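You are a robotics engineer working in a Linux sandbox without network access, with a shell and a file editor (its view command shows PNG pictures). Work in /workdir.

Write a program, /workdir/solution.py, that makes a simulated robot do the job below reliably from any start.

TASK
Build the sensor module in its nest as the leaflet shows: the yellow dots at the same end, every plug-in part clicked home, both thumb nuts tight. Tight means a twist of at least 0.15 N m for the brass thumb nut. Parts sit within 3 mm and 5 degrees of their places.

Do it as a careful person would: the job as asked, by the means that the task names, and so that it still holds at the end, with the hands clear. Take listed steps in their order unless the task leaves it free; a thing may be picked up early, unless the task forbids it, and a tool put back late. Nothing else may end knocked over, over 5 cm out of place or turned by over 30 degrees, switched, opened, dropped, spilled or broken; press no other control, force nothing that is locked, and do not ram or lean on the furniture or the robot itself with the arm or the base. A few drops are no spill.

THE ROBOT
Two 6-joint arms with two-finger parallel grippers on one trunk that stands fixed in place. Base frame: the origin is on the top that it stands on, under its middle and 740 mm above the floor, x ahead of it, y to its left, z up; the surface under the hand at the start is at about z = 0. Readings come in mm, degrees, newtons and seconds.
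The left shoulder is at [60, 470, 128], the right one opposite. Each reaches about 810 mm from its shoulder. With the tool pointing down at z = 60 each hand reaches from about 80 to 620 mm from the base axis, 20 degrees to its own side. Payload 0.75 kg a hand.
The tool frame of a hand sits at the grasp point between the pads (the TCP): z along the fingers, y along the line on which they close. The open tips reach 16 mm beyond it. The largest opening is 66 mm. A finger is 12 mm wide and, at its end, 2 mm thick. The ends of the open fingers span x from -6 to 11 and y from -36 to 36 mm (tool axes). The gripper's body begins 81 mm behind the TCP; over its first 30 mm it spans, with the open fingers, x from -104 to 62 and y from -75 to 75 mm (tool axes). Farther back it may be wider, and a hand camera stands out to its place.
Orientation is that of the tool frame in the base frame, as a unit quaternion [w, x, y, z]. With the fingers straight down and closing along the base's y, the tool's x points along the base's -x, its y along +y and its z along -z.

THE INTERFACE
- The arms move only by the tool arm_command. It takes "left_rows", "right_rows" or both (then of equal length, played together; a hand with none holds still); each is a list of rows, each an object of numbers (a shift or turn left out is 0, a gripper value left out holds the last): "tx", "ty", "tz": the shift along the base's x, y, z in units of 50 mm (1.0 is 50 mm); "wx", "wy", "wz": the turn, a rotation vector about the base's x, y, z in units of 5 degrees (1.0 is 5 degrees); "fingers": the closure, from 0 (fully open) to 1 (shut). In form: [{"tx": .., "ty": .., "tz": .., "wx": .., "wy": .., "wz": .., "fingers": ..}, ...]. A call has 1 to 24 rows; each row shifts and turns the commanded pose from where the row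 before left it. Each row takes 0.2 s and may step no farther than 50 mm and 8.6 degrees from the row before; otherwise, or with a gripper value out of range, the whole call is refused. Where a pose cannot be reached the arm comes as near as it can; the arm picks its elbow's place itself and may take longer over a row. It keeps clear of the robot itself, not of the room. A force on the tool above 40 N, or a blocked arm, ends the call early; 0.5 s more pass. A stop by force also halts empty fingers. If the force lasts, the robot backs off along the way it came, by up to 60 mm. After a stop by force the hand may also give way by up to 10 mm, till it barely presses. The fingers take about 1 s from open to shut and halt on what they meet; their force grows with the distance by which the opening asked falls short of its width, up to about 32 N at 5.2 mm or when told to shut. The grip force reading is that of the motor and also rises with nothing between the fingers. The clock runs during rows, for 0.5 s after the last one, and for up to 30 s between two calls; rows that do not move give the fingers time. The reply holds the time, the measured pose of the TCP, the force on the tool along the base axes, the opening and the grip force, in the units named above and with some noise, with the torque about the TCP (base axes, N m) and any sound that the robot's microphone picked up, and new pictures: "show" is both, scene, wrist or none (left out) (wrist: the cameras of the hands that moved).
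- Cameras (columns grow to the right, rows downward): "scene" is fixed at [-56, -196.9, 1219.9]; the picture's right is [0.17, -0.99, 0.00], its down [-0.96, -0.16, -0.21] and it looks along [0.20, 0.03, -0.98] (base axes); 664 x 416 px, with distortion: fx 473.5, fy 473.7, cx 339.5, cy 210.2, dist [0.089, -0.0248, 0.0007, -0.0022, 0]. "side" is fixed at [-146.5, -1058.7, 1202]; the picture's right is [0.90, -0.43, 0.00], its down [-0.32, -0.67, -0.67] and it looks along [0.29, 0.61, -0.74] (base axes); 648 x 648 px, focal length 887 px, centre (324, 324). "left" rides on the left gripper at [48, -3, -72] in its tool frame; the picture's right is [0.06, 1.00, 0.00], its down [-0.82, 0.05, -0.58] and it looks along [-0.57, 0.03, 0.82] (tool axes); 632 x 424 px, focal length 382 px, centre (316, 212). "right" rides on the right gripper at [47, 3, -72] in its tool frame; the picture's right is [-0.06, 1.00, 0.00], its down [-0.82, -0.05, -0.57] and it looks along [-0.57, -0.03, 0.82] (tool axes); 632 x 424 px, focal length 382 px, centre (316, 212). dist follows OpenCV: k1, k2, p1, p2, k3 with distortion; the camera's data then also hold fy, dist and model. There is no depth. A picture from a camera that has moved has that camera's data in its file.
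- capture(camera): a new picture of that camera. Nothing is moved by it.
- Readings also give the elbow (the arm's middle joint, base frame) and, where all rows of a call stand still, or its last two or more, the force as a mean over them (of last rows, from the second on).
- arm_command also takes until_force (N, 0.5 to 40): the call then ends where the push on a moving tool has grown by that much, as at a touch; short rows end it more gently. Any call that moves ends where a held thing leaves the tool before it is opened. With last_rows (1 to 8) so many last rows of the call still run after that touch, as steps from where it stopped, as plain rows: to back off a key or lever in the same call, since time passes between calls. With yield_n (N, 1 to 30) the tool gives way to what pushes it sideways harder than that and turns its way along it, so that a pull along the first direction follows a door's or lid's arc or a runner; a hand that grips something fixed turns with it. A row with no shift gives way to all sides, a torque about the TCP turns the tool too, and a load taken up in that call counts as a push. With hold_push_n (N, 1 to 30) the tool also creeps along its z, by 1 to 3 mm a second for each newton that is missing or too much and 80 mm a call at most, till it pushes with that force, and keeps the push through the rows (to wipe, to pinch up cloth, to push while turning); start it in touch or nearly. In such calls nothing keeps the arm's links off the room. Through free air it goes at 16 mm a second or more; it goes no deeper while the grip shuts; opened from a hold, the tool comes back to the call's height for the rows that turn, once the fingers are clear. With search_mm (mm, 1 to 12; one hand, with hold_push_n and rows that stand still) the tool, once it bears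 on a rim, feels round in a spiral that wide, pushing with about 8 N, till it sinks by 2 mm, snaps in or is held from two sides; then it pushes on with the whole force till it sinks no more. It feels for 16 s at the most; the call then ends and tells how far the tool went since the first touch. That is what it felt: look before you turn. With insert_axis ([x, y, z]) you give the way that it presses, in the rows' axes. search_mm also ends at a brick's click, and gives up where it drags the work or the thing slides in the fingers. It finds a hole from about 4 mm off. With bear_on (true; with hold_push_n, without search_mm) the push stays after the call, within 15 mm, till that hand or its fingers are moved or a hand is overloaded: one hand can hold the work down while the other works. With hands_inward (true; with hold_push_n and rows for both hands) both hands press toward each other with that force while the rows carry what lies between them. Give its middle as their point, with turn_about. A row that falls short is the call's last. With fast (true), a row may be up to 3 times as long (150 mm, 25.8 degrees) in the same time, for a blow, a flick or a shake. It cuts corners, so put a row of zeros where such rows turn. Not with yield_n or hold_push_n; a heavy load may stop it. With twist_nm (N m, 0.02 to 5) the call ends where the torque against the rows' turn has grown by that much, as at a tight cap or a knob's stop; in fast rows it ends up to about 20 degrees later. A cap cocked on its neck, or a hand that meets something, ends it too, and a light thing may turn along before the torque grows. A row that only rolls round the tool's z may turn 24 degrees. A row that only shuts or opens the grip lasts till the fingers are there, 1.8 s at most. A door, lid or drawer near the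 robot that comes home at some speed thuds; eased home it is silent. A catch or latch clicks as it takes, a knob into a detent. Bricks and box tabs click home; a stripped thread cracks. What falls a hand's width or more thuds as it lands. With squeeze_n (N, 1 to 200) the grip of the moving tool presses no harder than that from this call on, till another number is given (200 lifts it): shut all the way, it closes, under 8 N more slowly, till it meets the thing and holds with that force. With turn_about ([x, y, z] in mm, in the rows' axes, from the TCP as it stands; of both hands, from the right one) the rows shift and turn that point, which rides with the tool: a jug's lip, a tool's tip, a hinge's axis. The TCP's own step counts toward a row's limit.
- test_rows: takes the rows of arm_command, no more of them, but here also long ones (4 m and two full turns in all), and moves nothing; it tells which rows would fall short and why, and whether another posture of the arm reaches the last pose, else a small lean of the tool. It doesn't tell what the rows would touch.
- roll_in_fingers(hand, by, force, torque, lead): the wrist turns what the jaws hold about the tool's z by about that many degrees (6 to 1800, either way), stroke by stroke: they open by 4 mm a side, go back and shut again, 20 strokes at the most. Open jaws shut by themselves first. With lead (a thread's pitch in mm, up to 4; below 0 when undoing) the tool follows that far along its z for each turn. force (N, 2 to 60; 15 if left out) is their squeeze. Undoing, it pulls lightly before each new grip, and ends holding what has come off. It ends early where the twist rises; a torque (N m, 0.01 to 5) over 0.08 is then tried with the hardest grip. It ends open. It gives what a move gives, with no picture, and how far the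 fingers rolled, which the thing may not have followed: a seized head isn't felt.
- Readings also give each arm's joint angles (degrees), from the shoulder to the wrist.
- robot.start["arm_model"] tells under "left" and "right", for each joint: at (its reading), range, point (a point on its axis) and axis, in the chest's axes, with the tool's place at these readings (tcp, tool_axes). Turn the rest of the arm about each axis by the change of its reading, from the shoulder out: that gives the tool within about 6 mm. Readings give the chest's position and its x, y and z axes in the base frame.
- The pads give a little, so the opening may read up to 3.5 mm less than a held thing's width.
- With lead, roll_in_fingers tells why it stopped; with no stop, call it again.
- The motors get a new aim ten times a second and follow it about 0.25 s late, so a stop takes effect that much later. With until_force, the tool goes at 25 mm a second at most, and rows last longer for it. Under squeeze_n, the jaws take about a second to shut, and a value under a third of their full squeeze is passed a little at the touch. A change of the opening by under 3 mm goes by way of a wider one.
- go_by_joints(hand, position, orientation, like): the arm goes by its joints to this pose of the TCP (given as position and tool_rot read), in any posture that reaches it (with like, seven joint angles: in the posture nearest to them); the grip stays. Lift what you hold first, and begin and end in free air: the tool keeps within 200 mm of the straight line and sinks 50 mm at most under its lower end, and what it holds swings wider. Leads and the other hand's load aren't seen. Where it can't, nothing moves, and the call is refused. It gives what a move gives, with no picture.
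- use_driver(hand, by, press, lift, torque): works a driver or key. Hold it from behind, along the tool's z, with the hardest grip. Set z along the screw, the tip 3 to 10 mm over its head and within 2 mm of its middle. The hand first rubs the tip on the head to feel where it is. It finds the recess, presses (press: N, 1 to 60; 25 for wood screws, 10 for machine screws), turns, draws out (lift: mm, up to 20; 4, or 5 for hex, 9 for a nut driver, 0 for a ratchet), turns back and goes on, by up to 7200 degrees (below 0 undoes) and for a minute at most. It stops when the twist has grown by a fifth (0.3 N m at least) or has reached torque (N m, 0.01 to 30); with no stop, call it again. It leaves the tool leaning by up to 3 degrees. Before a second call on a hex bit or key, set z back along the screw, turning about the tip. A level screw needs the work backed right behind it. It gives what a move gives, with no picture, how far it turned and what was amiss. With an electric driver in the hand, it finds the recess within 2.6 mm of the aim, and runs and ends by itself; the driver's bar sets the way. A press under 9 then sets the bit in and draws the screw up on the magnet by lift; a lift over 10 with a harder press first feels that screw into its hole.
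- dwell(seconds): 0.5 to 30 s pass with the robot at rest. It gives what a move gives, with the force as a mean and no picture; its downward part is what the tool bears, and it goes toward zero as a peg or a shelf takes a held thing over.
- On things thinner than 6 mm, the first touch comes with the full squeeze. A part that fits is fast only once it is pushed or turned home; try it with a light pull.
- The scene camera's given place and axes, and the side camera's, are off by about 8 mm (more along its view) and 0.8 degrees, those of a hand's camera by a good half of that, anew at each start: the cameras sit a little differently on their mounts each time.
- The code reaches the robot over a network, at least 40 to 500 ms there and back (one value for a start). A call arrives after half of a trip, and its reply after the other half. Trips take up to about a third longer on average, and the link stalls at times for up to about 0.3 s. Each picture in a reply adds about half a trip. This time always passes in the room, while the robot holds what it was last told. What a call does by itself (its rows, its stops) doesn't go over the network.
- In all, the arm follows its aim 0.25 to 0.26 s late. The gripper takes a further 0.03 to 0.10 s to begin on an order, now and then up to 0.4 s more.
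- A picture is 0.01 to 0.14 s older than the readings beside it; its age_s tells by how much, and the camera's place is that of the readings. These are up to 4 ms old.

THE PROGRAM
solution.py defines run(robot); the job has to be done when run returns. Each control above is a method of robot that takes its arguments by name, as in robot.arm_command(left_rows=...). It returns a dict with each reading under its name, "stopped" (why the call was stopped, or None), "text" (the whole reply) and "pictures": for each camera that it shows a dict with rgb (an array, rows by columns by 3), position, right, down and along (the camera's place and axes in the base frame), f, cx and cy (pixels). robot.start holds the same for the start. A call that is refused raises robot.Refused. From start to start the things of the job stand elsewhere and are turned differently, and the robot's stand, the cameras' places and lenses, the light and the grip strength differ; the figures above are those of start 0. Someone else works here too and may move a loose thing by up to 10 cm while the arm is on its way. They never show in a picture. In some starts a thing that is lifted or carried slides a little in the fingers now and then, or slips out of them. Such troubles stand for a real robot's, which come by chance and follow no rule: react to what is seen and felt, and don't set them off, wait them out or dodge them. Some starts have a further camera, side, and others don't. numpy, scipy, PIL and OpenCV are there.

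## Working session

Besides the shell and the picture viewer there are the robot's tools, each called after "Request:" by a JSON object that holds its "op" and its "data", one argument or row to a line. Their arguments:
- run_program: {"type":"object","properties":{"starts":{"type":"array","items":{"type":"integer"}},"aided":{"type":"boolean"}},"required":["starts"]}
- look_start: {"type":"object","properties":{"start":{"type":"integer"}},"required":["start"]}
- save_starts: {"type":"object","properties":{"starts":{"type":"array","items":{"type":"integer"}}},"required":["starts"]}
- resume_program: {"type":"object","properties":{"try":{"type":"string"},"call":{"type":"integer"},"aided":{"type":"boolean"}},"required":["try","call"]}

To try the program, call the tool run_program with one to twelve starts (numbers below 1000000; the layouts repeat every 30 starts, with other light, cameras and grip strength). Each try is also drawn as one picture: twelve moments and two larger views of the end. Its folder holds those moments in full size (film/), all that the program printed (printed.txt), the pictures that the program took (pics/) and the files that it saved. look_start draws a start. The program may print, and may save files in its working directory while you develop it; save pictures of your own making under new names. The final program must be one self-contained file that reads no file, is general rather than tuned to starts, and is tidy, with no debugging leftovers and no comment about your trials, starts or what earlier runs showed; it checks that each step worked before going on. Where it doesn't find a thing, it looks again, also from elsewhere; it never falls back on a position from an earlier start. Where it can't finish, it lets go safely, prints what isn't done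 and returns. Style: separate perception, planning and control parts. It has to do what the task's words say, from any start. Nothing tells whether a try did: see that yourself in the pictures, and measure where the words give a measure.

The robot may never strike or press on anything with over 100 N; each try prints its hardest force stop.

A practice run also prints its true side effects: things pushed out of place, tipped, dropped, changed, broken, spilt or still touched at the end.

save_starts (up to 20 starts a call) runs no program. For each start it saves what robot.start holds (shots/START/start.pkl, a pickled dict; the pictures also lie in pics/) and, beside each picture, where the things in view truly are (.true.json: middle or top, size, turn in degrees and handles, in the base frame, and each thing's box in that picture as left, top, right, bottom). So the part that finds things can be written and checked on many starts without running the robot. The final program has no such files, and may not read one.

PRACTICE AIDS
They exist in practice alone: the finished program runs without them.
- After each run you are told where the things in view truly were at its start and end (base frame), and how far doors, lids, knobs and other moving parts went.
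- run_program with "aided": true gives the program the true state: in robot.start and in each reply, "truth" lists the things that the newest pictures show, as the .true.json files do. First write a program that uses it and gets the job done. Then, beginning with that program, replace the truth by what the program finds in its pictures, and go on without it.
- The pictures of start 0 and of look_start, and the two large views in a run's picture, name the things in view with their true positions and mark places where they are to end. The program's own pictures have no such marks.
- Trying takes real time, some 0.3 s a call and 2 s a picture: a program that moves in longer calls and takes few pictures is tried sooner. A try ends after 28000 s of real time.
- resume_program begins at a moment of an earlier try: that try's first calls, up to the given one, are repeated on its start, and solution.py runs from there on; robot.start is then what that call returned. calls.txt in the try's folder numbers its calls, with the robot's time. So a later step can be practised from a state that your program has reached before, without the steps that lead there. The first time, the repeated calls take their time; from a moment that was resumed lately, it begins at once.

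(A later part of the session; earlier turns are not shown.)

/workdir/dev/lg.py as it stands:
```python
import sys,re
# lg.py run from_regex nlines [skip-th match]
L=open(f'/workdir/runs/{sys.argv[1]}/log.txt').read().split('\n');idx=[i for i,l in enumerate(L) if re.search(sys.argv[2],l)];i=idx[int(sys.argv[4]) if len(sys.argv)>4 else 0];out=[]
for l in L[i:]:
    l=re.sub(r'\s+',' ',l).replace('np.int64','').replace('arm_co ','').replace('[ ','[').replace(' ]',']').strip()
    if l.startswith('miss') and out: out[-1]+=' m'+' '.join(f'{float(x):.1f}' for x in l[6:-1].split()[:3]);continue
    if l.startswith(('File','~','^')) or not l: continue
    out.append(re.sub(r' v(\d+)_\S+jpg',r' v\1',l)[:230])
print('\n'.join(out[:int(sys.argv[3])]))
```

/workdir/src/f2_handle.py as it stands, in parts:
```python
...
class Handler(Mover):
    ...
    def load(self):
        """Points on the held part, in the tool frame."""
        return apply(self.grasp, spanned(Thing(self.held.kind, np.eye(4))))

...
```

```bash
cd /workdir; cat src/d1_kinematics.py src/d2_clearance.py src/d3_grasps.py
```

```text
# =============================================================================
# Planning: the arm's kinematics
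# =============================================================================

JOINTS = [0, 1, 3, 4, 5, 6]


class Kinematics:
    """One arm as its motors read it: waist, shoulder, elbow and a roll-pitch-roll wrist."""

    RESERVE = np.array([[2, -2], [2, -2], [22, -2], [2, -2], [8, -2], [2, -2]])

    def __init__(self, start, side):
        model = start["arm_model"][side]
        points = np.array(model["point"])[JOINTS]
        at = np.array(model["at"])[JOINTS]
        way = float(np.sign(model["axis"][0][2]))
        self.signs = np.array([way, 1, 1, way, 1, way])
        self.shoulder = points[1] + np.round(start["chest position"])
        upper = points[2] - points[1]
        self.upper = norm(upper)
        self.crank = float(np.degrees(np.arcsin(
            upper @ turn(Z * way * at[0])[:, 0] / self.upper))) - at[1]
        self.fore = norm(points[4] - points[2])
        self.hand = norm(np.array(model["tcp"]) - points[4])
        self.limits = np.array(model["range"])[JOINTS] + [1.0, -1.0]
        self.limits[2] = 11.0, 148.0
        self.limits[4, 0] = 6.0

    def chain(self, joints):
        """The elbow's and the wrist's place, the joints' axes and the tool's pose."""
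        q = np.asarray(joints) * self.signs
        waist = turn(Z * q[0])
        elbow = self.shoulder + self.upper * (waist @ turn(Y * (q[1] + self.crank))[:, 2])
        fore = waist @ turn(Y * (q[1] + q[2]))
        wrist = elbow + self.fore * fore[:, 2]
        rolled = fore @ turn(Z * q[3])
        rotation = rolled @ turn(Y * q[4]) @ turn(Z * q[5])
        axes = np.array([Z, waist[:, 1], waist[:, 1], fore[:, 2], rolled[:, 1], rotation[:, 2]])
        tool = pose(wrist + self.hand * rotation[:, 2], rotation)
        return elbow, wrist, axes * self.signs[:, None], tool

    def forward(self, joints):
        return self.chain(joints)[3]

    def jacobian(self, joints):
        """The tool's shift (mm) and turn (degrees) for a degree at each joint."""
        elbow, wrist, axes, tool = self.chain(joints)
        levers = tool[:3, 3] - np.array([self.shoulder, self.shoulder, elbow, wrist, wrist, wrist])
        return np.vstack([np.radians(np.cross(axes, levers)).T, axes.T])

    def solve(self, tool, reserve=1.0):
        """The elbow-up joint angles for a pose, or None; plans keep a reserve to the joints' limits."""
        wrist = tool[:3, 3] - self.hand * tool[:3, 2] - self.shoulder
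        cosine = (wrist @ wrist - self.upper ** 2 - self.fore ** 2) / (2 * self.upper * self.fore)
        if abs(cosine) > 1:
            return None
        bend = np.arccos(cosine)
        lean = np.arctan2(np.hypot(wrist[0], wrist[1]), wrist[2]) - np.arctan2(
            self.fore * np.sin(bend), self.upper + self.fore * cosine)
        waist = heading(wrist)
        rest = (turn(Z * waist) @ turn(Y * np.degrees(lean + bend))).T @ tool[:3, :3]
        joints = self.signs * [
            waist, np.degrees(lean) - self.crank, np.degrees(bend) + self.crank,
            heading(rest[:, 2]), angle_between(rest[:, 2], Z), heading([-rest[2, 0], rest[2, 1]])]
        return joints if self.room(joints, reserve) >= 0 else None

    def room(self, joints, reserve=1.0):
        """How far the nearest joint is from its limit."""
        low, high = (self.limits + reserve * self.RESERVE).T
        return float(min((joints - low).min(), (high - joints).min()))

    def weight(self, joints):
        """The torque (N m) that the links' weight puts on each joint."""
        elbow, wrist, axes, tool = self.chain(joints)
        pivots = np.array([self.shoulder, self.shoulder, elbow, wrist, wrist, wrist])
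        links = ((0.3 * self.shoulder + 0.7 * elbow, 7.7, 2), ((elbow + wrist) / 2, 7.2, 4),
                 (wrist + tool[:3, :3] @ [-5, 0, 75], 7.4, 6))
        torques = np.zeros(6)
        for centre, load, count in links:
            levers = (centre - pivots[:count]) / 1000
            torques[:count] += load * (axes[:count, 1] * levers[:, 0] - axes[:count, 0] * levers[:, 1])
        return torques
# =============================================================================
# Planning: room for the hand
# =============================================================================

def face_points(a, b, c, gap):
    """A grid of points on the parallelogram with the corner a and its neighbours b and c."""
    a, b, c = np.array([a, b, c], float)
    u, v = (np.linspace(0, 1, int(norm(end - a) / gap) + 2) for end in (b, c))
    return (a + u[:, None, None] * (b - a) + v[:, None] * (c - a)).reshape(-1, 3)


PASSING_HEIGHT = 105.0
BODY_POINTS = np.concatenate([
    face_points((-104, -32, -86), (-104, 32, -86), (-30, -32, -84), 15),
    face_points((-104, -32, -110), (-104, 32, -110), (-100, -32, -135), 20),
    face_points((-30, -76, -81), (-30, 76, -81), (36, -76, -81), 20),
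    face_points((61, -18, -62), (61, 18, -62), (34, -18, -81), 12),
    face_points((70, -18, -78), (70, 18, -78), (60, -18, -108), 14),
    face_points((-45, -45, -200), (-45, 45, -200), (45, -45, -200), 45)])


@functools.lru_cache(maxsize=None)
def finger_points(width, opening):
    """Points on the fingers in all places between two openings, in the tool frame."""
    points = []
    for side, back in itertools.product((1, -1), (0, 3, 7, 12, 18, 26, 36, 50, 66)):
        inner, outer = finger_corners(width, side, back), finger_corners(opening, side, back)
        points.append(face_points(inner[0], inner[2], outer[1], 3.5 + back / 6))
    return np.concatenate(points)


class Terrain:
    """How high things stand over each square millimetre, as they are and widened by some margins."""

    MARGINS = (0, 2, 4, 7, 11, 16)
    TALL = 255

    def __init__(self, things, unknown=None):
        heights = np.zeros((AREA_HIGH - AREA_LOW).astype(int), np.uint8)
        hulls = [apply(thing.frame, hull) for thing in things for hull in thing.solid.hulls]
        for hull in sorted(hulls, key=lambda hull: hull[:, 2].max()):
            corners = np.round(4 * (hull[:, :2] - AREA_LOW)[:, ::-1]).astype(np.int32)
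            cv2.fillConvexPoly(heights, cv2.convexHull(corners), round(min(hull[:, 2].max(), self.TALL)), shift=2)
        if unknown is not None:
            heights = np.maximum(heights, cv2.resize(unknown, heights.shape[::-1], interpolation=cv2.INTER_NEAREST))
        layers = [heights]
        for more in np.diff(self.MARGINS):
            layers.append(cv2.dilate(layers[-1], cv2.getStructuringElement(cv2.MORPH_ELLIPSE, (2 * more + 1,) * 2)))
        self.layers = np.array(layers)

    def heights(self, points):
        """The heights under points, one row for each margin."""
        cells = (points[:, :2] - AREA_LOW + 0.5).astype(int).clip(0, np.array(self.layers.shape[1:]) - 1)
        heights = self.layers[:, cells[:, 0], cells[:, 1]].astype(float)
        heights[heights == self.TALL] = np.inf
        return heights

    def margin(self, points):
        """The widest margin by which all the points clear everything; below zero if they don't."""
        clear = int((self.heights(points) <= points[:, 2]).all(1).sum())
        return self.MARGINS[clear - 1] if clear else -1

    def room(self, tool, width, opening):
        """The margin that the hand has at a pose."""
        body = self.margin(apply(tool, BODY_POINTS) - 6 * Z) - 4
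        return min(self.margin(apply(tool, finger_points(width, opening))), 2 * body)


def arm_points(kinematics, joints, carried):
    """Points on the underside of the forearm, the hand and what it carries."""
    elbow, wrist, _, tool = kinematics.chain(joints)
    fingers = finger_points(OPEN, OPEN)[::6]
    return np.vstack([np.linspace(elbow, wrist, 10) - 40 * Z, apply(tool, np.vstack([BODY_POINTS, fingers, carried]))])


def leeway(kinematics, joints, terrain, carried):
    """The margin that the arm and its load have in a posture."""
    load = apply(kinematics.forward(joints), carried) - kinematics.shoulder
    if (np.hypot(load[:, 0], load[:, 1]) < 105).any():
        return -1
    return terrain.margin(arm_points(kinematics, joints, carried) - 10 * Z)


def drawn_back(kinematics, joints, radius, height):
    """A posture with the same waist and roll, but with the hand upright, high and no farther out than `radius`."""
    reach = np.clip(norm((kinematics.forward(joints)[:3, 3] - kinematics.shoulder)[:2]), min(radius, 300), radius)
    posture = kinematics.solve(pose(kinematics.shoulder * [1, 1, 0] + [reach, 0, height], tool_down()))
    posture[[0, 5]] = joints[[0, 5]]
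    return posture


def route(kinematics, begin, end, terrain, carried):
    """A path of joint angles between two raised postures that keeps clear of everything."""
    @functools.lru_cache(maxsize=None)
    def margin(first, last):
        count = int(np.abs(np.subtract(last, first)) @ [0.5, 0.5, 0.5, 0.2, 0.2, 0.2]) + 2
        return min(leeway(kinematics, joints, terrain, carried) for joints in np.linspace(first, last, count + 1)[1:])

    def paths():
        yield [end]
        for radius, height in ((480, 180), (380, 200), (300, 230), (220, 280)):
            first, last = (drawn_back(kinematics, joints, radius, height) for joints in (begin, end))
            yield from ([last, end], [first, end], [first, last, end])
            for roll in (begin[5], end[5], -90.0, 90.0):
                yield [first, np.r_[first[:5], roll], np.r_[last[:5], roll], last, end]

    most = min(leeway(kinematics, joints, terrain, carried) for joints in (begin, end))
    for needed in (min(most, 11), min(most, 2)):
        for path in paths():
            if all(margin(tuple(a), tuple(b)) >= max(needed, 0) for a, b in zip([begin, *path], path)):
                return path
    raise Setback("there is no free way for the hand")


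def overhead(kinematics, tool, carried, least=0.0):
    """A posture above a pose: so high that the fingers and their load pass over the module, if that can be reached."""
    lowest = apply(tool, np.vstack([finger_points(OPEN, OPEN), carried]))[:, 2].min()
    for lift in np.linspace(max(PASSING_HEIGHT - lowest, least), 0, 12):
        joints = kinematics.solve(shifted(tool, Z * lift), reserve=0.3 * (lift > 0))
        if joints is not None:
            return joints
    raise Setback(f"{tool[:3, 3].round()} is out of reach")


def viewpoint(arm, target, distance, terrain, spin=None, azimuth=None, carried=np.zeros((0, 3))):
    """A posture from which the hand's camera looks steeply at a place, or None.

    `spin` is the roll that the wrist should have, `azimuth` the direction in which the camera should look.
    """
    kinematics, options = arm.kinematics, []
    sight = unit([-0.4, 0, 1])
    bearing = heading(target - kinematics.shoulder)
    for roll, lean in itertools.product(range(-150, 180, 30), range(-30, 60, 10)):
        rotation = tool_down(bearing, lean) @ turn(Z * roll)
        tool = pose(target - rotation @ (arm.mount[:3, 3] + distance * sight), rotation)
        slant, joints = angle_between(rotation @ sight, -Z), kinematics.solve(tool)
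        if joints is not None and slant < 42:
            cost = (abs(slant - 24) / 10) ** 2 + abs(lean) / 30
            cost += np.abs(joints - arm.joints)[3:].max() / 60 if spin is None else abs(roll - spin) / 20
            cost += 0 if azimuth is None else abs(wrapped(heading(rotation @ sight) - azimuth)) / 15
            options.append((cost, joints))
    for _, joints in sorted(options, key=lambda option: option[0]):
        if terrain.margin(arm_points(kinematics, joints, carried) - 20 * Z) >= 16:
            return joints
    return None
# =============================================================================
# Planning: grasps, and regrasps by way of the bench
# =============================================================================

# for each kind: the axis along which the fingers close, the width there and the point between the pads
GRIPS = {"spacer": [(Y, 12.0, (0, 0, 8.6))], "nut": [(Y, 24.0, (0.6 - PAD[0], 0, 13.0)), (Y, 24.0, (0, 0, 12.0))],
         "board": [(Y, 29.0, (-9.5, 0, PCB + 5.9))], "cover": [(Y, 57.2, (0, 0, 42))],
         "plug": [(Y, 28.0, (0, 0, 16)), (X, 13.0, (0, 0, 16))],
         "relay": [(Y, 28.0, (0, 0, 21)), (X, 13.9, (0, 0, 21))],
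         "fuse": [(Y, 26.0, (0, 0, 17)), (X, 8.7, (0, 0, 17))],
         **{kind: [(Y, 27.7, (0, 0, 22)), (X, 6.7, (0, 0, 25))] for kind in CARD_COLOURS}}
ANGLES = np.array([base + more for base in (0, 90, 180, 270) for more in (-48, -30, -20, -10, 0, 10, 20, 30, -42, -36, 36)])
STROKE = 64.0
MARGIN_COST = {0: 7.0, 2: 2.5, 4: 1.0, 6: 0.7, 7: 0.4, 11: 0.1, 14: 0.0, 16: 0.0}


@dataclass
class Hold:
    """A way for an arm to hold a part that has a given pose."""
    arm: object
    key: tuple
    tool: np.ndarray
    width: float
    opening: float
    cost: float


@functools.lru_cache(maxsize=None)
def grasps(kind):
    """All poses of the tool in a part's frame, each with its name and the width that it grips."""
    found = []
    for (number, (axis, width, point)), angle in itertools.product(enumerate(GRIPS[kind]), ANGLES):
        along = turn(axis * angle) @ -Z
        rotation = np.stack([np.cross(axis, along), axis, along], 1)
        found.append(((number, angle), pose(point - rotation @ PAD, rotation), width))
    return found


def likenesses(kind, frame):
    """The poses of a part that can't be told from this one."""
    if kind == "board":
        return [frame]
    if kind not in ROUND:
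        return [frame, frame @ flat_pose(0, 0, 0, 180)]
    level = frame @ flat_pose(0, 0, 0, heading(frame[2, :2]))
    frames = [level @ flat_pose(0, 0, 0, yaw) for yaw in range(0, 360, 20 if abs(frame[2, 2]) > 0.9 else 180)]
    if kind == "spacer":
        frames += [other @ pose(Z * SPACER_HEIGHT, turn(Y * 180)) for other in frames]
    return frames


def nearest_likeness(kind, goal, frame):
    """Of the poses that look like the goal, the one turned most like the frame."""
    best = max(likenesses(kind, goal), key=lambda other: np.sum(other[:3, :3] * frame[:3, :3]))
    return best @ flat_pose(0, 0, 0, heading(frame[:3, 0] @ best[:3, :3])) if kind in ROUND else best


def pinched(kind, grasp):
    """A part's pose in the tool frame after the closing fingers have centred it."""
    across = grasp[1, :3]
    face = across * [1, 1, 0] if kind in ROUND else across * (np.abs(across) == np.abs(across).max())
    point = np.array(GRIPS[kind][-1 if kind in ROUND else 0][2], float)
    return pose(apply(grasp, point) * [1, 0, 1], grasp[:3, :3] @ swing(face, across)) @ pose(-point)


def rising(tool):
    """The direction nearest to the vertical in which the open fingers can leave a part."""
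    return unit(Z - tool[:3, 1] * tool[2, 1])


def assess(arm, tool, width, terrain):
    """The best opening for a grasp and how awkward that grasp is, or None if it can't be made."""
    postures = []
    for height in (0, 32):
        postures.append(arm.kinematics.solve(shifted(tool, rising(tool) * height)))
        if postures[-1] is None:
            return None
    options = []
    for spare, doubt in ((14, 0.0), (7, 0.8)):
        opening = min(width + spare, OPEN)
        room = terrain.room(tool, width, opening)
        if room >= 0:
            options.append((MARGIN_COST[room] + doubt, opening))
        if room >= 7:
            break
    if not options:
        return None
    cost, opening = min(options)
    strain = max(1 - min(map(arm.kinematics.room, postures)) / 12, 0)
    return opening, cost + 2 * strain + (angle_between(tool[:3, 2], -Z) / 25) ** 2


def settled(tool, width, terrain):
    """A grasp raised just so far that the fingertips stay off what the part rests on."""
    tips = apply(tool, finger_points(width, width + 7))
    tips = tips[tips[:, 2] < tips[:, 2].min() + 6]
    return shifted(tool, Z * max((terrain.heights(tips)[0] + 1.0 - tips[:, 2]).max(), 0))


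def holds(arms, thing, terrain, seated=False):
    """The best hold of each arm for each grasp of a part; when seated, only grasps that can put it in."""
    most_tilt = {"fuse": 51, "nut": 2}.get(thing.kind, 32) if seated else 51
    screwed, best = seated and thing.kind == "nut", {}
    frames = likenesses(thing.kind, thing.frame)
    for frame in [thing.frame, thing.frame @ flat_pose(0, 0, 0, 180)] if screwed else frames:
        for name, grasp, width in grasps(thing.kind):
            tool = frame @ grasp
            if -tool[2, 2] < np.cos(np.radians(most_tilt)) or abs(tool[2, 1]) > 0.7 or (seated and name[0] > 0):
                continue
            raised = settled(tool, width, terrain)
            lift = raised[2, 3] - tool[2, 3]
            if lift > (1.0 if seated else 5.0):
                continue
            for arm in arms:
                verdict, key = assess(arm, raised, width, terrain), (arm.side, *name)
                if verdict and screwed and abs(arm.kinematics.solve(raised)[5]) > 170 - STROKE / 2:
                    continue
                if verdict and (key not in best or verdict[1] + 0.1 * lift < best[key].cost):
                    best[key] = Hold(arm, key, raised, width, verdict[0], verdict[1] + 0.1 * lift)
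    return best


def link(takes, gives):
    """The cheapest pair of holds with the same grasp: cost, hold to take and hold to give."""
    pairs = [(takes[key].cost + gives[key].cost, takes[key], gives[key]) for key in takes if key in gives]
    return min(pairs, key=lambda pair: pair[0], default=(np.inf, None, None))


@dataclass
class Move:
    """One carry of a part: how it is taken, how it is let go, and its pose then."""
    take: Hold
    give: Hold
    goal: np.ndarray
    final: bool


def plan_move(arms, kind, takes, seat, terrain, spots, straight=True):
    """The next carry on a part's way to its seat: straight there, or to the bench for a better grasp."""
    seats = holds(arms, Thing(kind, seat), terrain, seated=True)
    cost, take, give = link(takes, seats) if straight else (np.inf, None, None)
    plans = [(cost, Move(take, give, seat, True))]
    stages = []
    turns = [entry for entry in resting_turns(kind) if entry[2] < 3]
    for level, rests in enumerate((turns[:1], turns[1:]) if kind not in LARGE else (turns[:1],)):
        if min(plan[0] for plan in plans) < 5 + 14 * level + 4 * (kind == "fuse"):
            break
        for (rotation, period, _), spot in itertools.product(rests, spots):
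            for yaw in range(0, 360 if kind == "board" else period, 30):
                frame = resting(kind, turn(Z * yaw) @ rotation, *spot, 0.0)
                if terrain.heights(spanned(Thing(kind, frame)))[3].max() == 0:
                    gives = holds(arms, Thing(kind, frame), terrain)
                    stages.append((link(gives, seats)[0] + 4, gives, frame))
        useful = sorted(stages, key=lambda stage: stage[0])[:30]
        for rest, gives, frame in stages:
            rest = min([rest] + [link(gives, onward)[0] + 4 + later for later, onward, _ in useful])
            cost, take, give = link(takes, gives)
            plans.append((cost + rest, Move(take, give, frame, False)))
    cost, move = min(plans, key=lambda plan: plan[0])
    if not np.isfinite(cost):
        raise Setback(f"no grasp brings the {kind} to its place")
    return move


def spanned(thing):
    """Points all over a thing's underside."""
    low, high = thing.solid.low, thing.solid.high
    return np.vstack([thing.corners, apply(thing.frame, face_points(low, [high[0], *low[1:]], [low[0], high[1], low[2]], 8))])


def free_spots(bench, terrain, count=4):
    """Bare places on the bench, with the most room around them, that lie apart from each other."""
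    step = int(Mosaic.CELL)
    bare = ndimage.binary_closing(bench.bare, np.ones((3, 3))) & (terrain.layers[0, ::step, ::step] == 0)
    room = ndimage.distance_transform_edt(bare) * step
    places = np.stack(np.indices(room.shape), -1) * step + AREA_LOW
    reaches = np.array([np.linalg.norm(places - shoulder[:2], axis=2) for shoulder in bench.shoulders])
    room[(reaches.min(0) < 250) | (reaches.min(0) > 540) | (places[..., 0] < 60) | (places[..., 0] > 480)] = 0
    spots = []
    for number in range(count):
        liking = np.minimum(room, 70) - 0.02 * np.abs(reaches.min(0) - 380)
        liking -= 0.5 * (reaches.max(0) - 560).clip(0) if number < 2 else 0.1 * (reaches[0] - 480).clip(0)
        cell = np.unravel_index(np.where(room > 28, liking, -np.inf).argmax(), room.shape)
        if room[cell] > 28:
            spots.append(places[cell])
            room[np.linalg.norm(places - places[cell], axis=2) < 110] = 0
    return spots


@dataclass
class Seat:
    """Where a part belongs: its pose on the thing that takes it, and how far above that they first meet."""
    kind: str
    on: str
    frame: np.ndarray
    entry: float


def leaflet_steps():
    """The seats in the leaflet's order; of two like parts, the one that is harder to get at comes first."""
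    sockets = {kind: [Seat(kind, "board", pose((x, 0, SOCKET_TOP - NOSE)), NOSE) for other, x, *_ in SOCKETS if other == kind]
               for kind, *_ in SOCKETS}
    return [*(Seat("spacer", "housing", pose((x, y, HOUSING_TOP)), POST_TOP - HOUSING_TOP) for x, y in POSTS),
            Seat("board", "housing", pose(Z * (HOUSING_TOP + SPACER_HEIGHT)), POST_TOP - HOUSING_TOP - SPACER_HEIGHT),
            *(sockets[kind][0] for kind in (*CARD_COLOURS, "relay")), *sockets["fuse"][::-1], *sockets["plug"],
            Seat("cover", "housing", pose(Z * HOUSING_TOP), STUD_TOP - HOUSING_TOP),
            *(Seat("nut", "module", pose((x, 0, THREAD_TOP)), STUD_TOP - THREAD_TOP) for x in STUDS)]
```

Request:
{"op": "run_program", "data": {
  "starts": [4,9,1],
  "aided": true
}}

```text
start 4: the program ran to its end; ended at 1691 s after 710 calls; force stops 0; side effects: none; picture: runs/021_start4/film.png
truly, at the start (base frame, mm): circuit board middle [44.0, -223.0, 7.0], turned 26.0 degrees; clear cover middle [473.0, -395.0, 28.0], turned 0.0 degrees; spacer middle [334.0, -41.0, 7.0], turned -155.0 degrees; spacer middle [292.0, 520.0, 7.0], turned 117.0 degrees; spacer middle [182.0, -21.0, 7.0], turned -134.0 degrees; spacer middle [110.0, 50.0, 7.0], turned 40.0 degrees; terminal plug middle [131.0, 330.0, 12.0], turned 131.0 degrees; blade fuse middle [355.0, 390.0, 13.0], turned 108.0 degrees; blade fuse middle [394.0, 132.0, 5.0], turned 42.0 degrees; relay middle [515.0, 471.0, 16.0], turned 93.0 degrees; red sensor card middle [240.0, 255.0, 25.0], turned -90.0 degrees; blue sensor card middle [300.0, 405.0, 25.0], turned -90.0 degrees; yellow sensor card middle [240.0, 355.0, 25.0], turned -90.0 degrees; terminal plug middle [161.0, 237.0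, 12.0], turned -7.0 degrees; brass thumb nut middle [409.0, 363.0, 16.0], turned 61.0 degrees; brass thumb nut middle [331.0, 326.0, 16.0], turned -68.0 degrees
truly, at the end (base frame, mm): circuit board middle [44.0, -223.0, 7.0], turned 26.0 degrees; clear cover middle [270.0, -1.0, 56.0], turned -90.0 degrees; spacer middle [334.0, -41.0, 7.0], turned -155.0 degrees; spacer middle [292.0, 520.0, 7.0], turned 117.0 degrees; spacer middle [182.0, -21.0, 7.0], turned -134.0 degrees; spacer middle [110.0, 50.0, 7.0], turned 40.0 degrees; terminal plug middle [131.0, 330.0, 12.0], turned 131.0 degrees; blade fuse middle [355.0, 390.0, 13.0], turned 91.0 degrees; blade fuse middle [394.0, 132.0, 5.0], turned 42.0 degrees; relay middle [515.0, 471.0, 16.0], turned 93.0 degrees; red sensor card middle [240.0, 255.0, 25.0], turned -90.0 degrees; blue sensor card middle [300.0, 405.0, 25.0], turned -90.0 degrees; yellow sensor card middle [240.0, 355.0, 25.0], turned -90.0 degrees; terminal plug middle [161.0, 237.0, 12.0], turned -7.0 degrees; brass thumb nut middle [271.0, 131.0, 41.0], turned -165.0 degrees; brass thumb nut middle [112.0, -71.0, 8.0], turned -74.0 degrees
nut: the nut doesn't get tight
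nut: the nut doesn't go in
nut: the left arm stopped: stopped in row 24 (left hand): the held thing left the tool; the commanded pose is now the measured one
nut: the nut doesn't go in
nut: the nut doesn't go in
nut: the nut doesn't go in
nut: the nut doesn't go in
nut: the nut doesn't go in
nut: the nut doesn't go in
nut: the nut doesn't go in
LookupError("the nut can't be put in") left ['nut']

start 9: the program ran to its end; ended at 1433 s after 607 calls; force stops 0; side effects: none; picture: runs/021_start9/film.png
truly, at the start (base frame, mm): circuit board middle [108.0, -274.0, 5.0], turned -111.0 degrees; clear cover middle [380.0, -162.0, 28.0], turned 88.0 degrees; spacer middle [248.0, 477.0, 7.0], turned -2.0 degrees; spacer middle [440.0, 287.0, 7.0], turned -132.0 degrees; spacer middle [439.0, -28.0, 7.0], turned 42.0 degrees; spacer middle [369.0, 76.0, 7.0], turned 153.0 degrees; terminal plug middle [292.0, 360.0, 21.0], turned -88.0 degrees; blade fuse middle [524.0, 368.0, 5.0], turned 164.0 degrees; blade fuse middle [139.0, 125.0, 5.0], turned -116.0 degrees; relay middle [396.0, 420.0, 24.0], turned 56.0 degrees; red sensor card middle [236.0, 258.0, 25.0], turned -88.0 degrees; blue sensor card middle [290.0, 410.0, 25.0], turned -88.0 degrees; yellow sensor card middle [232.0, 358.0, 25.0], turned -88.0 degrees; terminal plug middle [409.0, 196.0, 12.0], turned 63.0 degrees; brass thumb nut middle [502.0, 313.0, 8.0], turned -148.0 degrees; brass thumb nut middle [415.0, 156.0, 8.0], turned 87.0 degrees
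truly, at the end (base frame, mm): circuit board middle [108.0, -274.0, 5.0], turned -111.0 degrees; clear cover middle [270.0, -2.0, 56.0], turned -90.0 degrees; spacer middle [248.0, 477.0, 7.0], turned -2.0 degrees; spacer middle [440.0, 287.0, 7.0], turned -132.0 degrees; spacer middle [439.0, -28.0, 7.0], turned 42.0 degrees; spacer middle [369.0, 76.0, 7.0], turned 153.0 degrees; terminal plug middle [292.0, 360.0, 21.0], turned -88.0 degrees; blade fuse middle [524.0, 368.0, 5.0], turned 164.0 degrees; blade fuse middle [139.0, 125.0, 5.0], turned -116.0 degrees; relay middle [396.0, 420.0, 24.0], turned 56.0 degrees; red sensor card middle [236.0, 258.0, 25.0], turned -88.0 degrees; blue sensor card middle [290.0, 410.0, 25.0], turned -88.0 degrees; yellow sensor card middle [232.0, 358.0, 25.0], turned -88.0 degrees; terminal plug middle [409.0, 196.0, 12.0], turned 63.0 degrees; brass thumb nut middle [102.0, -90.0, 8.0], turned -163.0 degrees; brass thumb nut middle [271.0, 131.0, 41.0], turned -55.0 degrees
nut: the nut has shifted too far in the fingers
nut: the nut doesn't get tight
nut: the nut doesn't go in
nut: the nut doesn't go in
nut: the nut doesn't go in
nut: the nut doesn't go in
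nut: the nut doesn't go in
nut: the nut doesn't go in
nut: the nut has shifted too far in the fingers
nut: the nut doesn't go in
LookupError("the nut can't be put in") left ['nut']

start 1: the program ran to its end; ended at 1339 s after 554 calls; force stops 0; side effects: none; picture: runs/021_start1/film.png
truly, at the start (base frame, mm): circuit board middle [22.0, -265.0, 5.0], turned -149.0 degrees; clear cover middle [330.0, -477.0, 28.0], turned -88.0 degrees; spacer middle [533.0, 148.0, 7.0], turned 42.0 degrees; spacer middle [368.0, -157.0, 7.0], turned 98.0 degrees; spacer middle [72.0, 197.0, 7.0], turned -34.0 degrees; spacer middle [302.0, -200.0, 7.0], turned -21.0 degrees; terminal plug middle [332.0, 172.0, 20.0], turned 94.0 degrees; blade fuse middle [222.0, 344.0, 5.0], turned 78.0 degrees; blade fuse middle [359.0, 14.0, 5.0], turned 161.0 degrees; relay middle [335.0, 277.0, 24.0], turned -129.0 degrees; red sensor card middle [190.0, 105.0, 25.0], turned -90.0 degrees; blue sensor card middle [250.0, 255.0, 25.0], turned -90.0 degrees; yellow sensor card middle [190.0, 205.0, 25.0], turned -90.0 degrees; terminal plug middle [346.0, 138.0, 20.0], turned 50.0 degrees; brass thumb nut middle [462.0, 82.0, 8.0], turned 147.0 degrees; brass thumb nut middle [368.0, -69.0, 8.0], turned 111.0 degrees
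truly, at the end (base frame, mm): 
nut: the nut doesn't get tight
nut: the nut doesn't go in
nut: the nut doesn't go in
nut: the nut has shifted too far in the fingers
nut: the nut doesn't go in
nut: the nut has shifted too far in the fingers
nut: the nut doesn't go in
nut: the nut has slipped
nut: the nut doesn't go in
nut: the nut doesn't go in
LookupError("the nut can't be put in") left ['nut']
```

```bash
cd /workdir; python3 dev/lg.py 021_start4 '===== nut' 110 | cut -c1-200
```

```text
===== nut t121
#49 t126.1 r r21 [276.5 -571.7 304.9] w 66.1 F [13. -5. 8.]
#50 t128.7 l r10 [387.5 394.3 149.4] w 66.1 F [2. 0. 6.]
fit inspect tray sup0.68 n189 [1.8 0.1 0.2 -0. -0. 0.1] v007
inspected nut ('[409.6 362.7 8.] tilt0.0 yaw0.0', 0.12) was [410. 362. 16.] v008
TRUE [409.0, 363.0, 16.0] tilt 0 yaw 61.0 [8.0, 24.0]
plan left 0 0 final cost0.0+0.4 open38,38 tilt0,0 cpu0.0
#51 t134.8 l r22 [407.4 363.6 53.5] w 38.0 F [4. 0. 6.]
fit refit nut sup0.74 n113 [0.7 -0.4 0.5 0.2 0.1 -0.] v009
#52 t136.1 l r2 [408.8 362.4 47.5] w 38.0 F [-8. 2. 4.] m-0.2 -0.5 1.0
#53 t137.1 l r2 [408.5 363.1 34.2] w 38.0 F [4. -1. 7.] m-0.4 0.2 1.6
#54 t138.2 l r2 [409. 362.5 31.9] w 38.0 F [-12. 5. 1.] m0.1 -0.3 -0.7
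#55 t139.4 l r1 [410.4 361.9 31.6] w 22.5 F [-3. 1. 2.]
#56 t141.0 l r5 [408.4 363.5 62.5] w 22.5 F [-0. -0. -10.]
fit hand nut sup0.59 n93 [0.2 0.1 -0.2 0. -0. -0.1] v010
TRUE [408.0, 365.0, 47.0] tilt 1 yaw 59.0 [39.0, 55.0]
#57 t146.7 l r24 [286.4 150.2 127.2] w 22.5 F [-8. 12. -3.]
#58 t148.5 l r5 [268.3 132.5 107.9] w 22.5 F [2. -2. 6.]
fit hand nut sup0.55 n93 [-0.1 0. -0. 0. 0.2 -0.] v011
TRUE [268.0, 130.0, 92.0] tilt 1 yaw -130.0 [84.0, 101.0]
fit sight module sup0.47 n287 [0.9 0.8 -0.4 -0. -0. -0.2] v012
#59 t149.9 l r2 [268.5 133.6 73.5] w 22.5 F [0. -3. 7.] m-1.0 -0.8 0.9
#60 t151.1 l r2 [270.6 134.7 72.1] w 22.5 F [8. -12. -1.] m1.1 0.4 -0.5
#61 t152.1 l r2 [268.8 134.1 72.2] w 22.5 F [-4. 7. -6.] m-0.7 -0.3 -0.4
#62 t153.6 l r4 [270.1 134.2 62.5] w 22.3 F [3. -5. 13.] m0.6 -0.2 1.0
ENTER (0, 0) True [0.6 -0.2 1.]
#63 t154.8 l r3 [270.1 134.2 62.5] w 22.3 F [1. -1. 13.] m0.6 -0.2 1.0
#64 t156.0 l r3 [270.9 133.9 62.4] w 22.3 F [3. -3. 13.]
#65 t162.5 l r22 [270.2 133.7 62.3] w 22.9 F [-5. 8. 0.] Mz 0.01
#66 t168.8 l r22 [269.9 133.6 62.2] w 22.9 F [1. -4. 1.] Mz 0.01
#67 t175.5 l r22 [270.1 133.6 62.] w 22.9 F [-2. 5. 2.] Mz 0.06
#68 t182.1 l r22 [269.7 133.4 61.9] w 22.9 F [0. -0. 1.] Mz 0.08
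#69 t188.6 l r22 [270. 133.7 60.8] w 22.9 F [-3. 4. 1.] Mz 0.13
#70 t195.2 l r22 [270. 133.8 60.9] w 22.9 F [0. -0. 1.] Mz 0.11
#71 t202.3 l r22 [269.7 133.5 60.1] w 22.9 F [1. -3. 2.] Mz 0.01
#72 t208.9 l r22 [270.1 133.7 59.9] w 22.9 F [-0. 0. -0.] Mz 0.12
#73 t215.9 l r22 [269.9 133.1 59.9] w 22.9 F [-2. 5. -1.] Mz 0.09
#74 t223.3 l r22 [270.4 134.5 58.3] w 22.9 F [2. -4. 2.] Mz 0.01
#75 t230.4 l r22 [269.5 133.5 59.2] w 22.9 F [4. -3. 0.] Mz 0.11
#76 t236.4 l r22 [270.4 133.8 59.5] w 22.9 F [-2. 0. 1.] Mz 0.09
#77 t243.7 l r22 [270.5 133.3 59.3] w 22.9 F [2. -2. 5.] Mz 0.1
#78 t250.7 l r22 [270. 132.9 58.9] w 22.9 F [-0. -1. 3.] Mz 0.1
#79 t257.7 l r22 [270.4 134.3 57.6] w 22.9 F [-3. 5. 0.] Mz 0.02
#80 t264.4 l r22 [269.8 133.5 57.5] w 22.9 F [-1. -0. 0.] Mz 0.11
#81 t271.4 l r22 [270.1 132.5 57.3] w 22.9 F [-1. -0. 2.] Mz 0.11
#82 t278.1 l r22 [272.4 137.1 55.7] w 22.3 F [0. 5. 1.] Mz 0.17
#83 t285.6 l r22 [272.9 137. 56.2] w 21.8 F [-4. 11. 0.] Mz 0.09
#84 t293.0 l r22 [272.6 136. 56.2] w 22.1 F [-0. 7. 2.] Mz 0.09
#85 t299.1 l r22 [272.6 135.6 56.] w 22.3 F [3. -0. 4.] Mz 0.1
#86 t305.5 l r22 [272.6 135.2 55.6] w 22.5 F [1. 4. 3.] Mz 0.11
#87 t312.2 l r22 [272.6 135.3 55.2] w 22.5 F [-1. 3. 0.] Mz -0.02
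#88 t318.2 l r22 [271.1 134.5 55.1] w 22.9 F [-5. 11. 1.] Mz 0.09
#89 t325.2 l r22 [271.4 134.5 55.2] w 22.9 F [-0. 6. 1.] Mz 0.09
#90 t332.4 l r22 [273.4 137.8 53.2] w 21.4 F [3. 4. 5.] Mz 0.12
#91 t339.0 l r22 [272.7 137.4 53.6] w 21.8 F [0. 5. 0.] Mz 0.02
#92 t345.7 l r22 [271.5 134.6 54.8] w 22.9 F [0. 4. 0.] Mz 0.18
#93 t351.9 l r22 [271.8 134.2 54.9] w 22.9 F [3. -1. 5.] Mz 0.19
#94 t358.7 l r22 [273. 137.6 53.4] w 21.8 F [2. 4. 0.] Mz 0.12
#95 t365.9 l r22 [273.3 137.6 53.8] w 21.8 F [3. 1. 4.] Mz -0.07
#96 t371.9 l r22 [271.4 135.1 54.5] w 22.7 F [1. -2. 1.] Mz 0.07
#97 t378.2 l r22 [271.6 135.5 54.3] w 22.7 F [-1. 5. 1.] Mz 0.09
#98 t384.3 l r22 [273.2 138. 54.3] w 21.4 F [2. 5. 2.] Mz 0.19
#99 t390.5 l r22 [271.8 134.7 54.4] w 22.7 F [1. 1. 0.] Mz 0.11
#100 t397.2 l r22 [272.2 135.2 53.9] w 22.7 F [2. 1. 1.] Mz 0.07
#101 t403.4 l r22 [271.5 135.1 54.6] w 22.7 F [3. -1. 0.] Mz 0.15
#102 t409.8 l r22 [271.9 134.9 54.8] w 22.7 F [1. 1. 3.] Mz 0.03
#103 t415.9 l r22 [272.1 134.8 54.9] w 22.9 F [1. 2. 4.] Mz 0.06
#104 t423.4 l r22 [272.1 136.3 53.5] w 22.9 F [1. 4. -0.] Mz 0.08
#105 t430.0 l r22 [271.7 135.8 54.5] w 22.7 F [4. -0. 1.] Mz 0.04
#106 t435.6 l r22 [271.5 134.3 54.8] w 22.9 F [-3. 6. 2.] Mz -0.04
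#107 t442.2 l r22 [272.2 136.1 54.] w 22.9 F [-2. 7. 1.] Mz 0.07
#108 t449.3 l r22 [271.9 135.5 55.] w 22.9 F [8. -5. 2.]
#109 t455.7 l r22 [271.3 135. 54.8] w 22.7 F [-5. 10. -0.] Mz 0.05
SETBACK the nut doesn't get tight
#110 t456.9 l r1 [270.2 133.1 54.7] w 30.8 F [-0. 4. 0.]
#111 t459.6 l r10 [336.5 361.2 147.9] w 65.7 F [14. -6. 1.]
fit inspect tray sup0.65 n344 [-0.5 0.4 -0. -0. 0. -0.] v013
inspected nut ('[331.7 325.2 8.3] tilt0.1 yaw-0.0', 0.17) was [332. 325. 16.] v014
TRUE [331.0, 326.0, 16.0] tilt 0 yaw -68.0 [8.0, 24.0]
plan left 0 0 final cost0.0+0.4 open38,38 tilt0,0 cpu0.0
#112 t462.4 l r6 [329.8 325.4 52.8] w 37.6 F [1. -1. 6.]
fit refit nut sup0.69 n115 [0.2 1.1 0.2 0.3 0.2 -0.1] v015
#113 t463.7 l r2 [329.9 326.3 46.6] w 37.6 F [-1. 2. 5.] m-1.0 0.1 0.1
#114 t464.7 l r2 [330.6 326.4 46.7] w 37.6 F [-3. 2. -2.] m-0.3 0.2 0.2
#115 t465.7 l r2 [332. 325.6 33.6] w 37.6 F [2. -2. 6.] m1.1 -0.6 1.2
#116 t466.7 l r2 [331.4 326.5 32.3] w 37.6 F [1. -2. 5.] m0.5 0.3 -0.2
#117 t467.8 l r1 [330.8 326.9 31.6] w 22.7 F [5. -2. 6.]
#118 t469.4 l r5 [328.9 327.3 61.2] w 22.7 F [1. 0. -11.]
fit hand nut sup0.65 n94 [1.4 -0.1 -1.6 0.4 -1.5 0.6] v016
TRUE [329.0, 327.0, 46.0] tilt 0 yaw -68.0 [37.0, 54.0]
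#119 t472.5 l r11 [268.8 133.3 104.7] w 22.7 F [1. -3. 6.]
fit hand nut sup0.52 n95 [-0.4 0.1 0.7 -0.1 2.7 -0.3] v017
TRUE [269.0, 132.0, 89.0] tilt 1 yaw -82.0 [81.0, 97.0]
fit sight module sup0.38 n275 [1.3 0.5 0.6 0.4 0.4 -0.3] v018
#120 t473.9 l r2 [270.3 133. 73.7] w 22.7 F [1. -2. 6.] m0.1 0.2 0.6
#121 t475.3 l r4 [270.4 131.9 69.6] w 22.7 F [-0. 0. 19.] m0.2 -0.9 7.6
#122 t480.0 l r20 [271.7 131.4 67.5] w 22.5 F [2. -1. 16.] m1.5 -1.4 5.5
ENTER (0, 0) False [1.5 -1.4 5.5]
#123 t481.8 l r6 [270.5 131.7 75.9] w 22.5 F [0. 1. -10.]
fit hand nut sup0.48 n94 [-0.4 0.2 -3. 0.2 -2.3 -0.9] v019
TRUE [270.0, 132.0, 66.0] tilt 1 yaw -78.0 [57.0, 74.0]
#124 t483.1 l r2 [269.4 133.3 68.9] w 22.5 F [-7. 12. -2.] m-0.6 0.5 -1.1
#125 t484.2 l r2 [269.8 132.8 69.2] w 22.5 F [2. -4. -7.] m-0.2 -0.0 -0.8
#126 t485.6 l r4 [270.3 132.5 65.3] w 22.7 F [-2. -0. 16.] m0.3 -0.3 6.4
#127 t490.2 l r20 [270.6 130.4 65.1] w 22.5 F [3. -4. 17.] m0.6 -2.4 6.2
ENTER (0, 0) False [0.6 -2.4 6.2]
#128 t492.1 l r6 [269.8 131.1 73.8] w 22.5 F [-2. 1. -10.]
fit hand nut sup0.45 n97 [0.1 0. -1. 0.4 -3.6 -0.] v020
TRUE [270.0, 132.0, 65.0] tilt 1 yaw -77.0 [57.0, 74.0]
#129 t493.3 l r2 [268.5 130.6 67.9] w 22.5 F [-7. 14. -2.] m-1.5 -0.0 -0.9
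```

```bash
cd /workdir; python3 dev/lg.py 021_start9 '===== nut' 64 | cut -c1-170; echo; python3 - <<'P'
import pickle
o=pickle.load(open('runs/021_start4/shots/119.pkl','rb'))
for t in o['truth']:
    if 'nut' in t['name']: print(t)
print(o['text'])
P
```

```text
===== nut t114
#47 t118.7 r r21 [278.5 -571.2 300.9] w 66.0 F [12. -5. 7.]
#48 t122.0 l r13 [394.3 188.1 145.4] w 66.0 F [-11. 12. -4.]
inspected nut ('[422.4 155. -0.] tilt0.0 yaw0.0', 0.21) was [424. 154. 8.] v007
TRUE [415.0, 156.0, 8.0] tilt 0 yaw 87.0 [0.0, 16.0]
plan left 0 0 final cost0.0+0.4 open38,38 tilt0,0 cpu0.0
#49 t127.0 l r18 [417.7 162.4 43.4] w 38.1 F [3. -2. 5.]
fit refit nut sup0.62 n118 [-0.4 -0.5 0.1 0.1 0.2 -0.] v008
#50 t128.2 l r2 [417. 161.3 37.5] w 38.1 F [-12. 11. 1.] m-0.6 0.2 0.0
#51 t129.2 l r2 [418. 161.1 23.8] w 38.1 F [2. -3. 4.] m0.5 0.0 0.3
#52 t130.4 l r1 [417.8 161.4 22.9] w 22.4 F [-2. 1. 6.]
#53 t132.2 l r6 [416.5 161. 52.2] w 22.4 F [0. 1. -9.]
fit hand nut sup0.57 n98 [1.7 0.1 -3.8 -0.8 3.5 -0.6] v009
TRUE [414.0, 156.0, 38.0] tilt 1 yaw 87.0 [30.0, 46.0]
#54 t137.9 l r24 [275.6 135.7 121.6] w 22.4 F [5. -7. -0.]
#55 t138.9 l r2 [274.9 136.4 103.] w 22.4 F [2. -2. 6.]
fit hand nut sup0.52 n97 [-0. -0.1 0.3 0. 0.2 0.] v010
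TRUE [271.0, 130.0, 89.0] tilt 3 yaw -78.0 [80.0, 98.0]
fit sight module sup0.41 n330 [-0.9 0.3 -0.7 0.6 -0.7 0.] v011
SETBACK the nut has shifted too far in the fingers
plan left 0 0 [104. -88. 0.] tilt0.0 yaw0.0 cost0.0+0.0 open38,38 tilt0,0 cpu1.2
#56 t144.9 l r19 [107.6 -79.9 40.5] w 22.4 F [1. -6. 6.]
#57 t146.0 l r2 [107.7 -80.7 23.5] w 22.4 F [1. -6. 9.] m0.3 -0.1 0.0
#58 t147.0 l r2 [107.4 -81.2 23.3] w 22.4 F [2. -11. 14.] m0.1 -0.6 5.3
#59 t148.0 l r1 [107.5 -80.6 17.3] w 38.2 F [1. 5. 4.]
#60 t149.8 l r6 [107.4 -79.5 44.4] w 38.4 F [-1. -0. -8.]
#61 t155.4 l r24 [338.3 529.4 294.5] w 38.4 F [14. 3. 7.]
#62 t156.6 l r3 [274.5 573.9 302.] w 38.4 F [11. 4. 7.]
#63 t160.9 r r18 [121.3 -131.5 151.7] w 66.0 F [1. 3. 7.]
inspected nut ('[106.5 -88.8 0.] tilt0.0 yaw0.0', 0.17) was [104. -88. 8.] v012
TRUE [101.0, -89.0, 8.0] tilt 0 yaw 13.0 [0.0, 16.0]
plan left 0 0 final cost0.0+0.4 open38,38 tilt0,0 cpu0.0
#64 t165.7 r r17 [277.5 -571.6 299.2] w 66.0 F [0. -0. -10.]
#65 t171.3 l r24 [106.8 -81.4 118.4] w 38.4 F [-2. 29. -6.]
#66 t172.7 l r4 [107.5 -81.9 41.6] w 38.4 F [1. -6. 6.]
fit refit nut sup0.66 n121 [0.5 0.1 -0.1 0.1 0.2 -0.] v013
#67 t173.8 l r2 [108.5 -83.6 38.4] w 38.4 F [-0. -4. 6.] m0.1 -1.6 1.4
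#68 t174.8 l r2 [109. -80.2 35.] w 38.4 F [-4. 28. -2.] m0.7 1.7 -2.2
#69 t175.8 l r2 [107.5 -81.1 22.9] w 38.4 F [1. -5. 5.] m-0.8 0.8 -0.2
#70 t176.8 l r2 [108.8 -82.2 22.4] w 38.4 F [-2. 26. -1.] m0.5 -0.3 -0.7
#71 t178.0 l r1 [109.3 -82.2 22.3] w 22.4 F [-2. 10. 3.]
#72 t179.8 l r6 [107.3 -81.7 51.8] w 22.4 F [-0. 1. -8.]
fit hand nut sup0.52 n97 [-0.1 0.1 -0.3 0. -0.2 -0.] v014
TRUE [99.0, -87.0, 37.0] tilt 0 yaw 13.0 [29.0, 45.0]
#73 t183.2 l r13 [274.4 137.5 106.9] w 22.4 F [2. -2. 6.]
fit hand nut sup0.51 n97 [0.2 0. -0.1 0. -0.1 -0.] v015
TRUE [270.0, 132.0, 93.0] tilt 0 yaw -17.0 [85.0, 101.0]
fit sight module sup0.44 n288 [-0.8 0.7 -0.5 -0.2 -0.5 -0.4] v016
#74 t184.6 l r2 [273.9 138.5 73.2] w 22.4 F [2. -2. 4.] m0.2 0.3 1.5
#75 t185.6 l r2 [274. 138.2 71.] w 22.4 F [5. -6. 2.] m0.3 0.0 -0.7
#76 t186.6 l r2 [273.4 138. 71.1] w 22.4 F [-0. 2. -9.] m-0.3 -0.2 -0.6
#77 t188.0 l r4 [273.6 137.9 61.1] w 22.4 F [1. -3. 8.] m-0.1 -0.3 0.5
ENTER (0, 0) True [-0. -0.3 0.5]
#78 t189.2 l r3 [273.7 137.9 61.] w 22.4 F [3. -4. 16.] m0.1 -0.3 0.4
#79 t190.4 l r3 [273.2 137.9 60.8] w 22.4 F [1. 1. 12.]
#80 t196.2 l r22 [274.2 140. 60.4] w 22.8 F [-4. 6. 1.] Mz 0.1
#81 t202.8 l r22 [273.8 138.6 61.3] w 23.1 F [2. -2. 1.] Mz 0.1
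#82 t209.4 l r22 [273.4 139.8 59.9] w 23.3 F [-1. 2. -1.] Mz 0.11
#83 t216.0 l r22 [273.4 139.3 60.2] w 23.1 F [-4. 5. -0.] Mz 0.11
#84 t222.6 l r22 [274.1 139. 60.1] w 23.0 F [1. -0. -1.] Mz 0.13
#85 t228.3 l r22 [273.3 139. 59.4] w 22.8 F [6. -11. -0.] Mz 0.03
#86 t234.7 l r22 [273.8 139.3 59.5] w 22.8 F [0. 1. 1.] Mz 0.09
#87 t240.9 l r22 [273.8 138.9 59.3] w 23.0 F [1. 0. 2.] Mz 0.14
#88 t247.3 l r22 [273.4 139.8 58.4] w 23.1 F [2. -1. 0.] Mz 0.1

{'name': 'brass thumb nut', 'centre': [270.0, 131.0, 41.0], 'size': [24.0, 24.0, 16.0], 'yaw': -166.0, 'tilt': 0, 'foot_top_z': [33.0, 49.0]}
{'name': 'brass thumb nut', 'centre': [269.0, 132.0, 89.0], 'size': [24.0, 24.0, 16.0], 'yaw': -82.0, 'tilt': 1, 'foot_top_z': [81.0, 97.0]}
clock: 472.5
left_position: [268.8, 133.3, 104.7]
left_tool_rot: [-0.006, 0.737, 0.675, 0.011]
left_contact_force: [0.8, -2.6, 6.1]
left_moment: [0.35, 0.21, 0.01]
left_width: 22.7
left_grip_force: 24.8
left_joint angles: [58.8, 11.6, 0.0, 99.0, -1.2, 70.3, -35.8]
left_elbow: [121.0, 368.9, 410.1]
right_position: [271.7, -570.8, 307.8]
right_tool_rot: [-0.094, 0.23, 0.968, 0.025]
right_contact_force: [-0.2, 0.2, -0.3]
right_moment: [-0.03, 0.03, 0.0]
right_width: 66.1
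right_grip_force: 0.0
right_joint angles: [-25.8, -14.6, 0.0, 91.0, 0.5, 114.9, 1.0]
right_elbow: [44.1, -462.2, 433.0]
left joints allow a turn about the tool's z of: [140.0, -210.0]
chest position: [0.3, -0.1, 128.0]
chest axes: [[1.0, 0.0, 0.0], [0.0, 1.0, 0.0], [0.0, 0.0, 1.0]]
```

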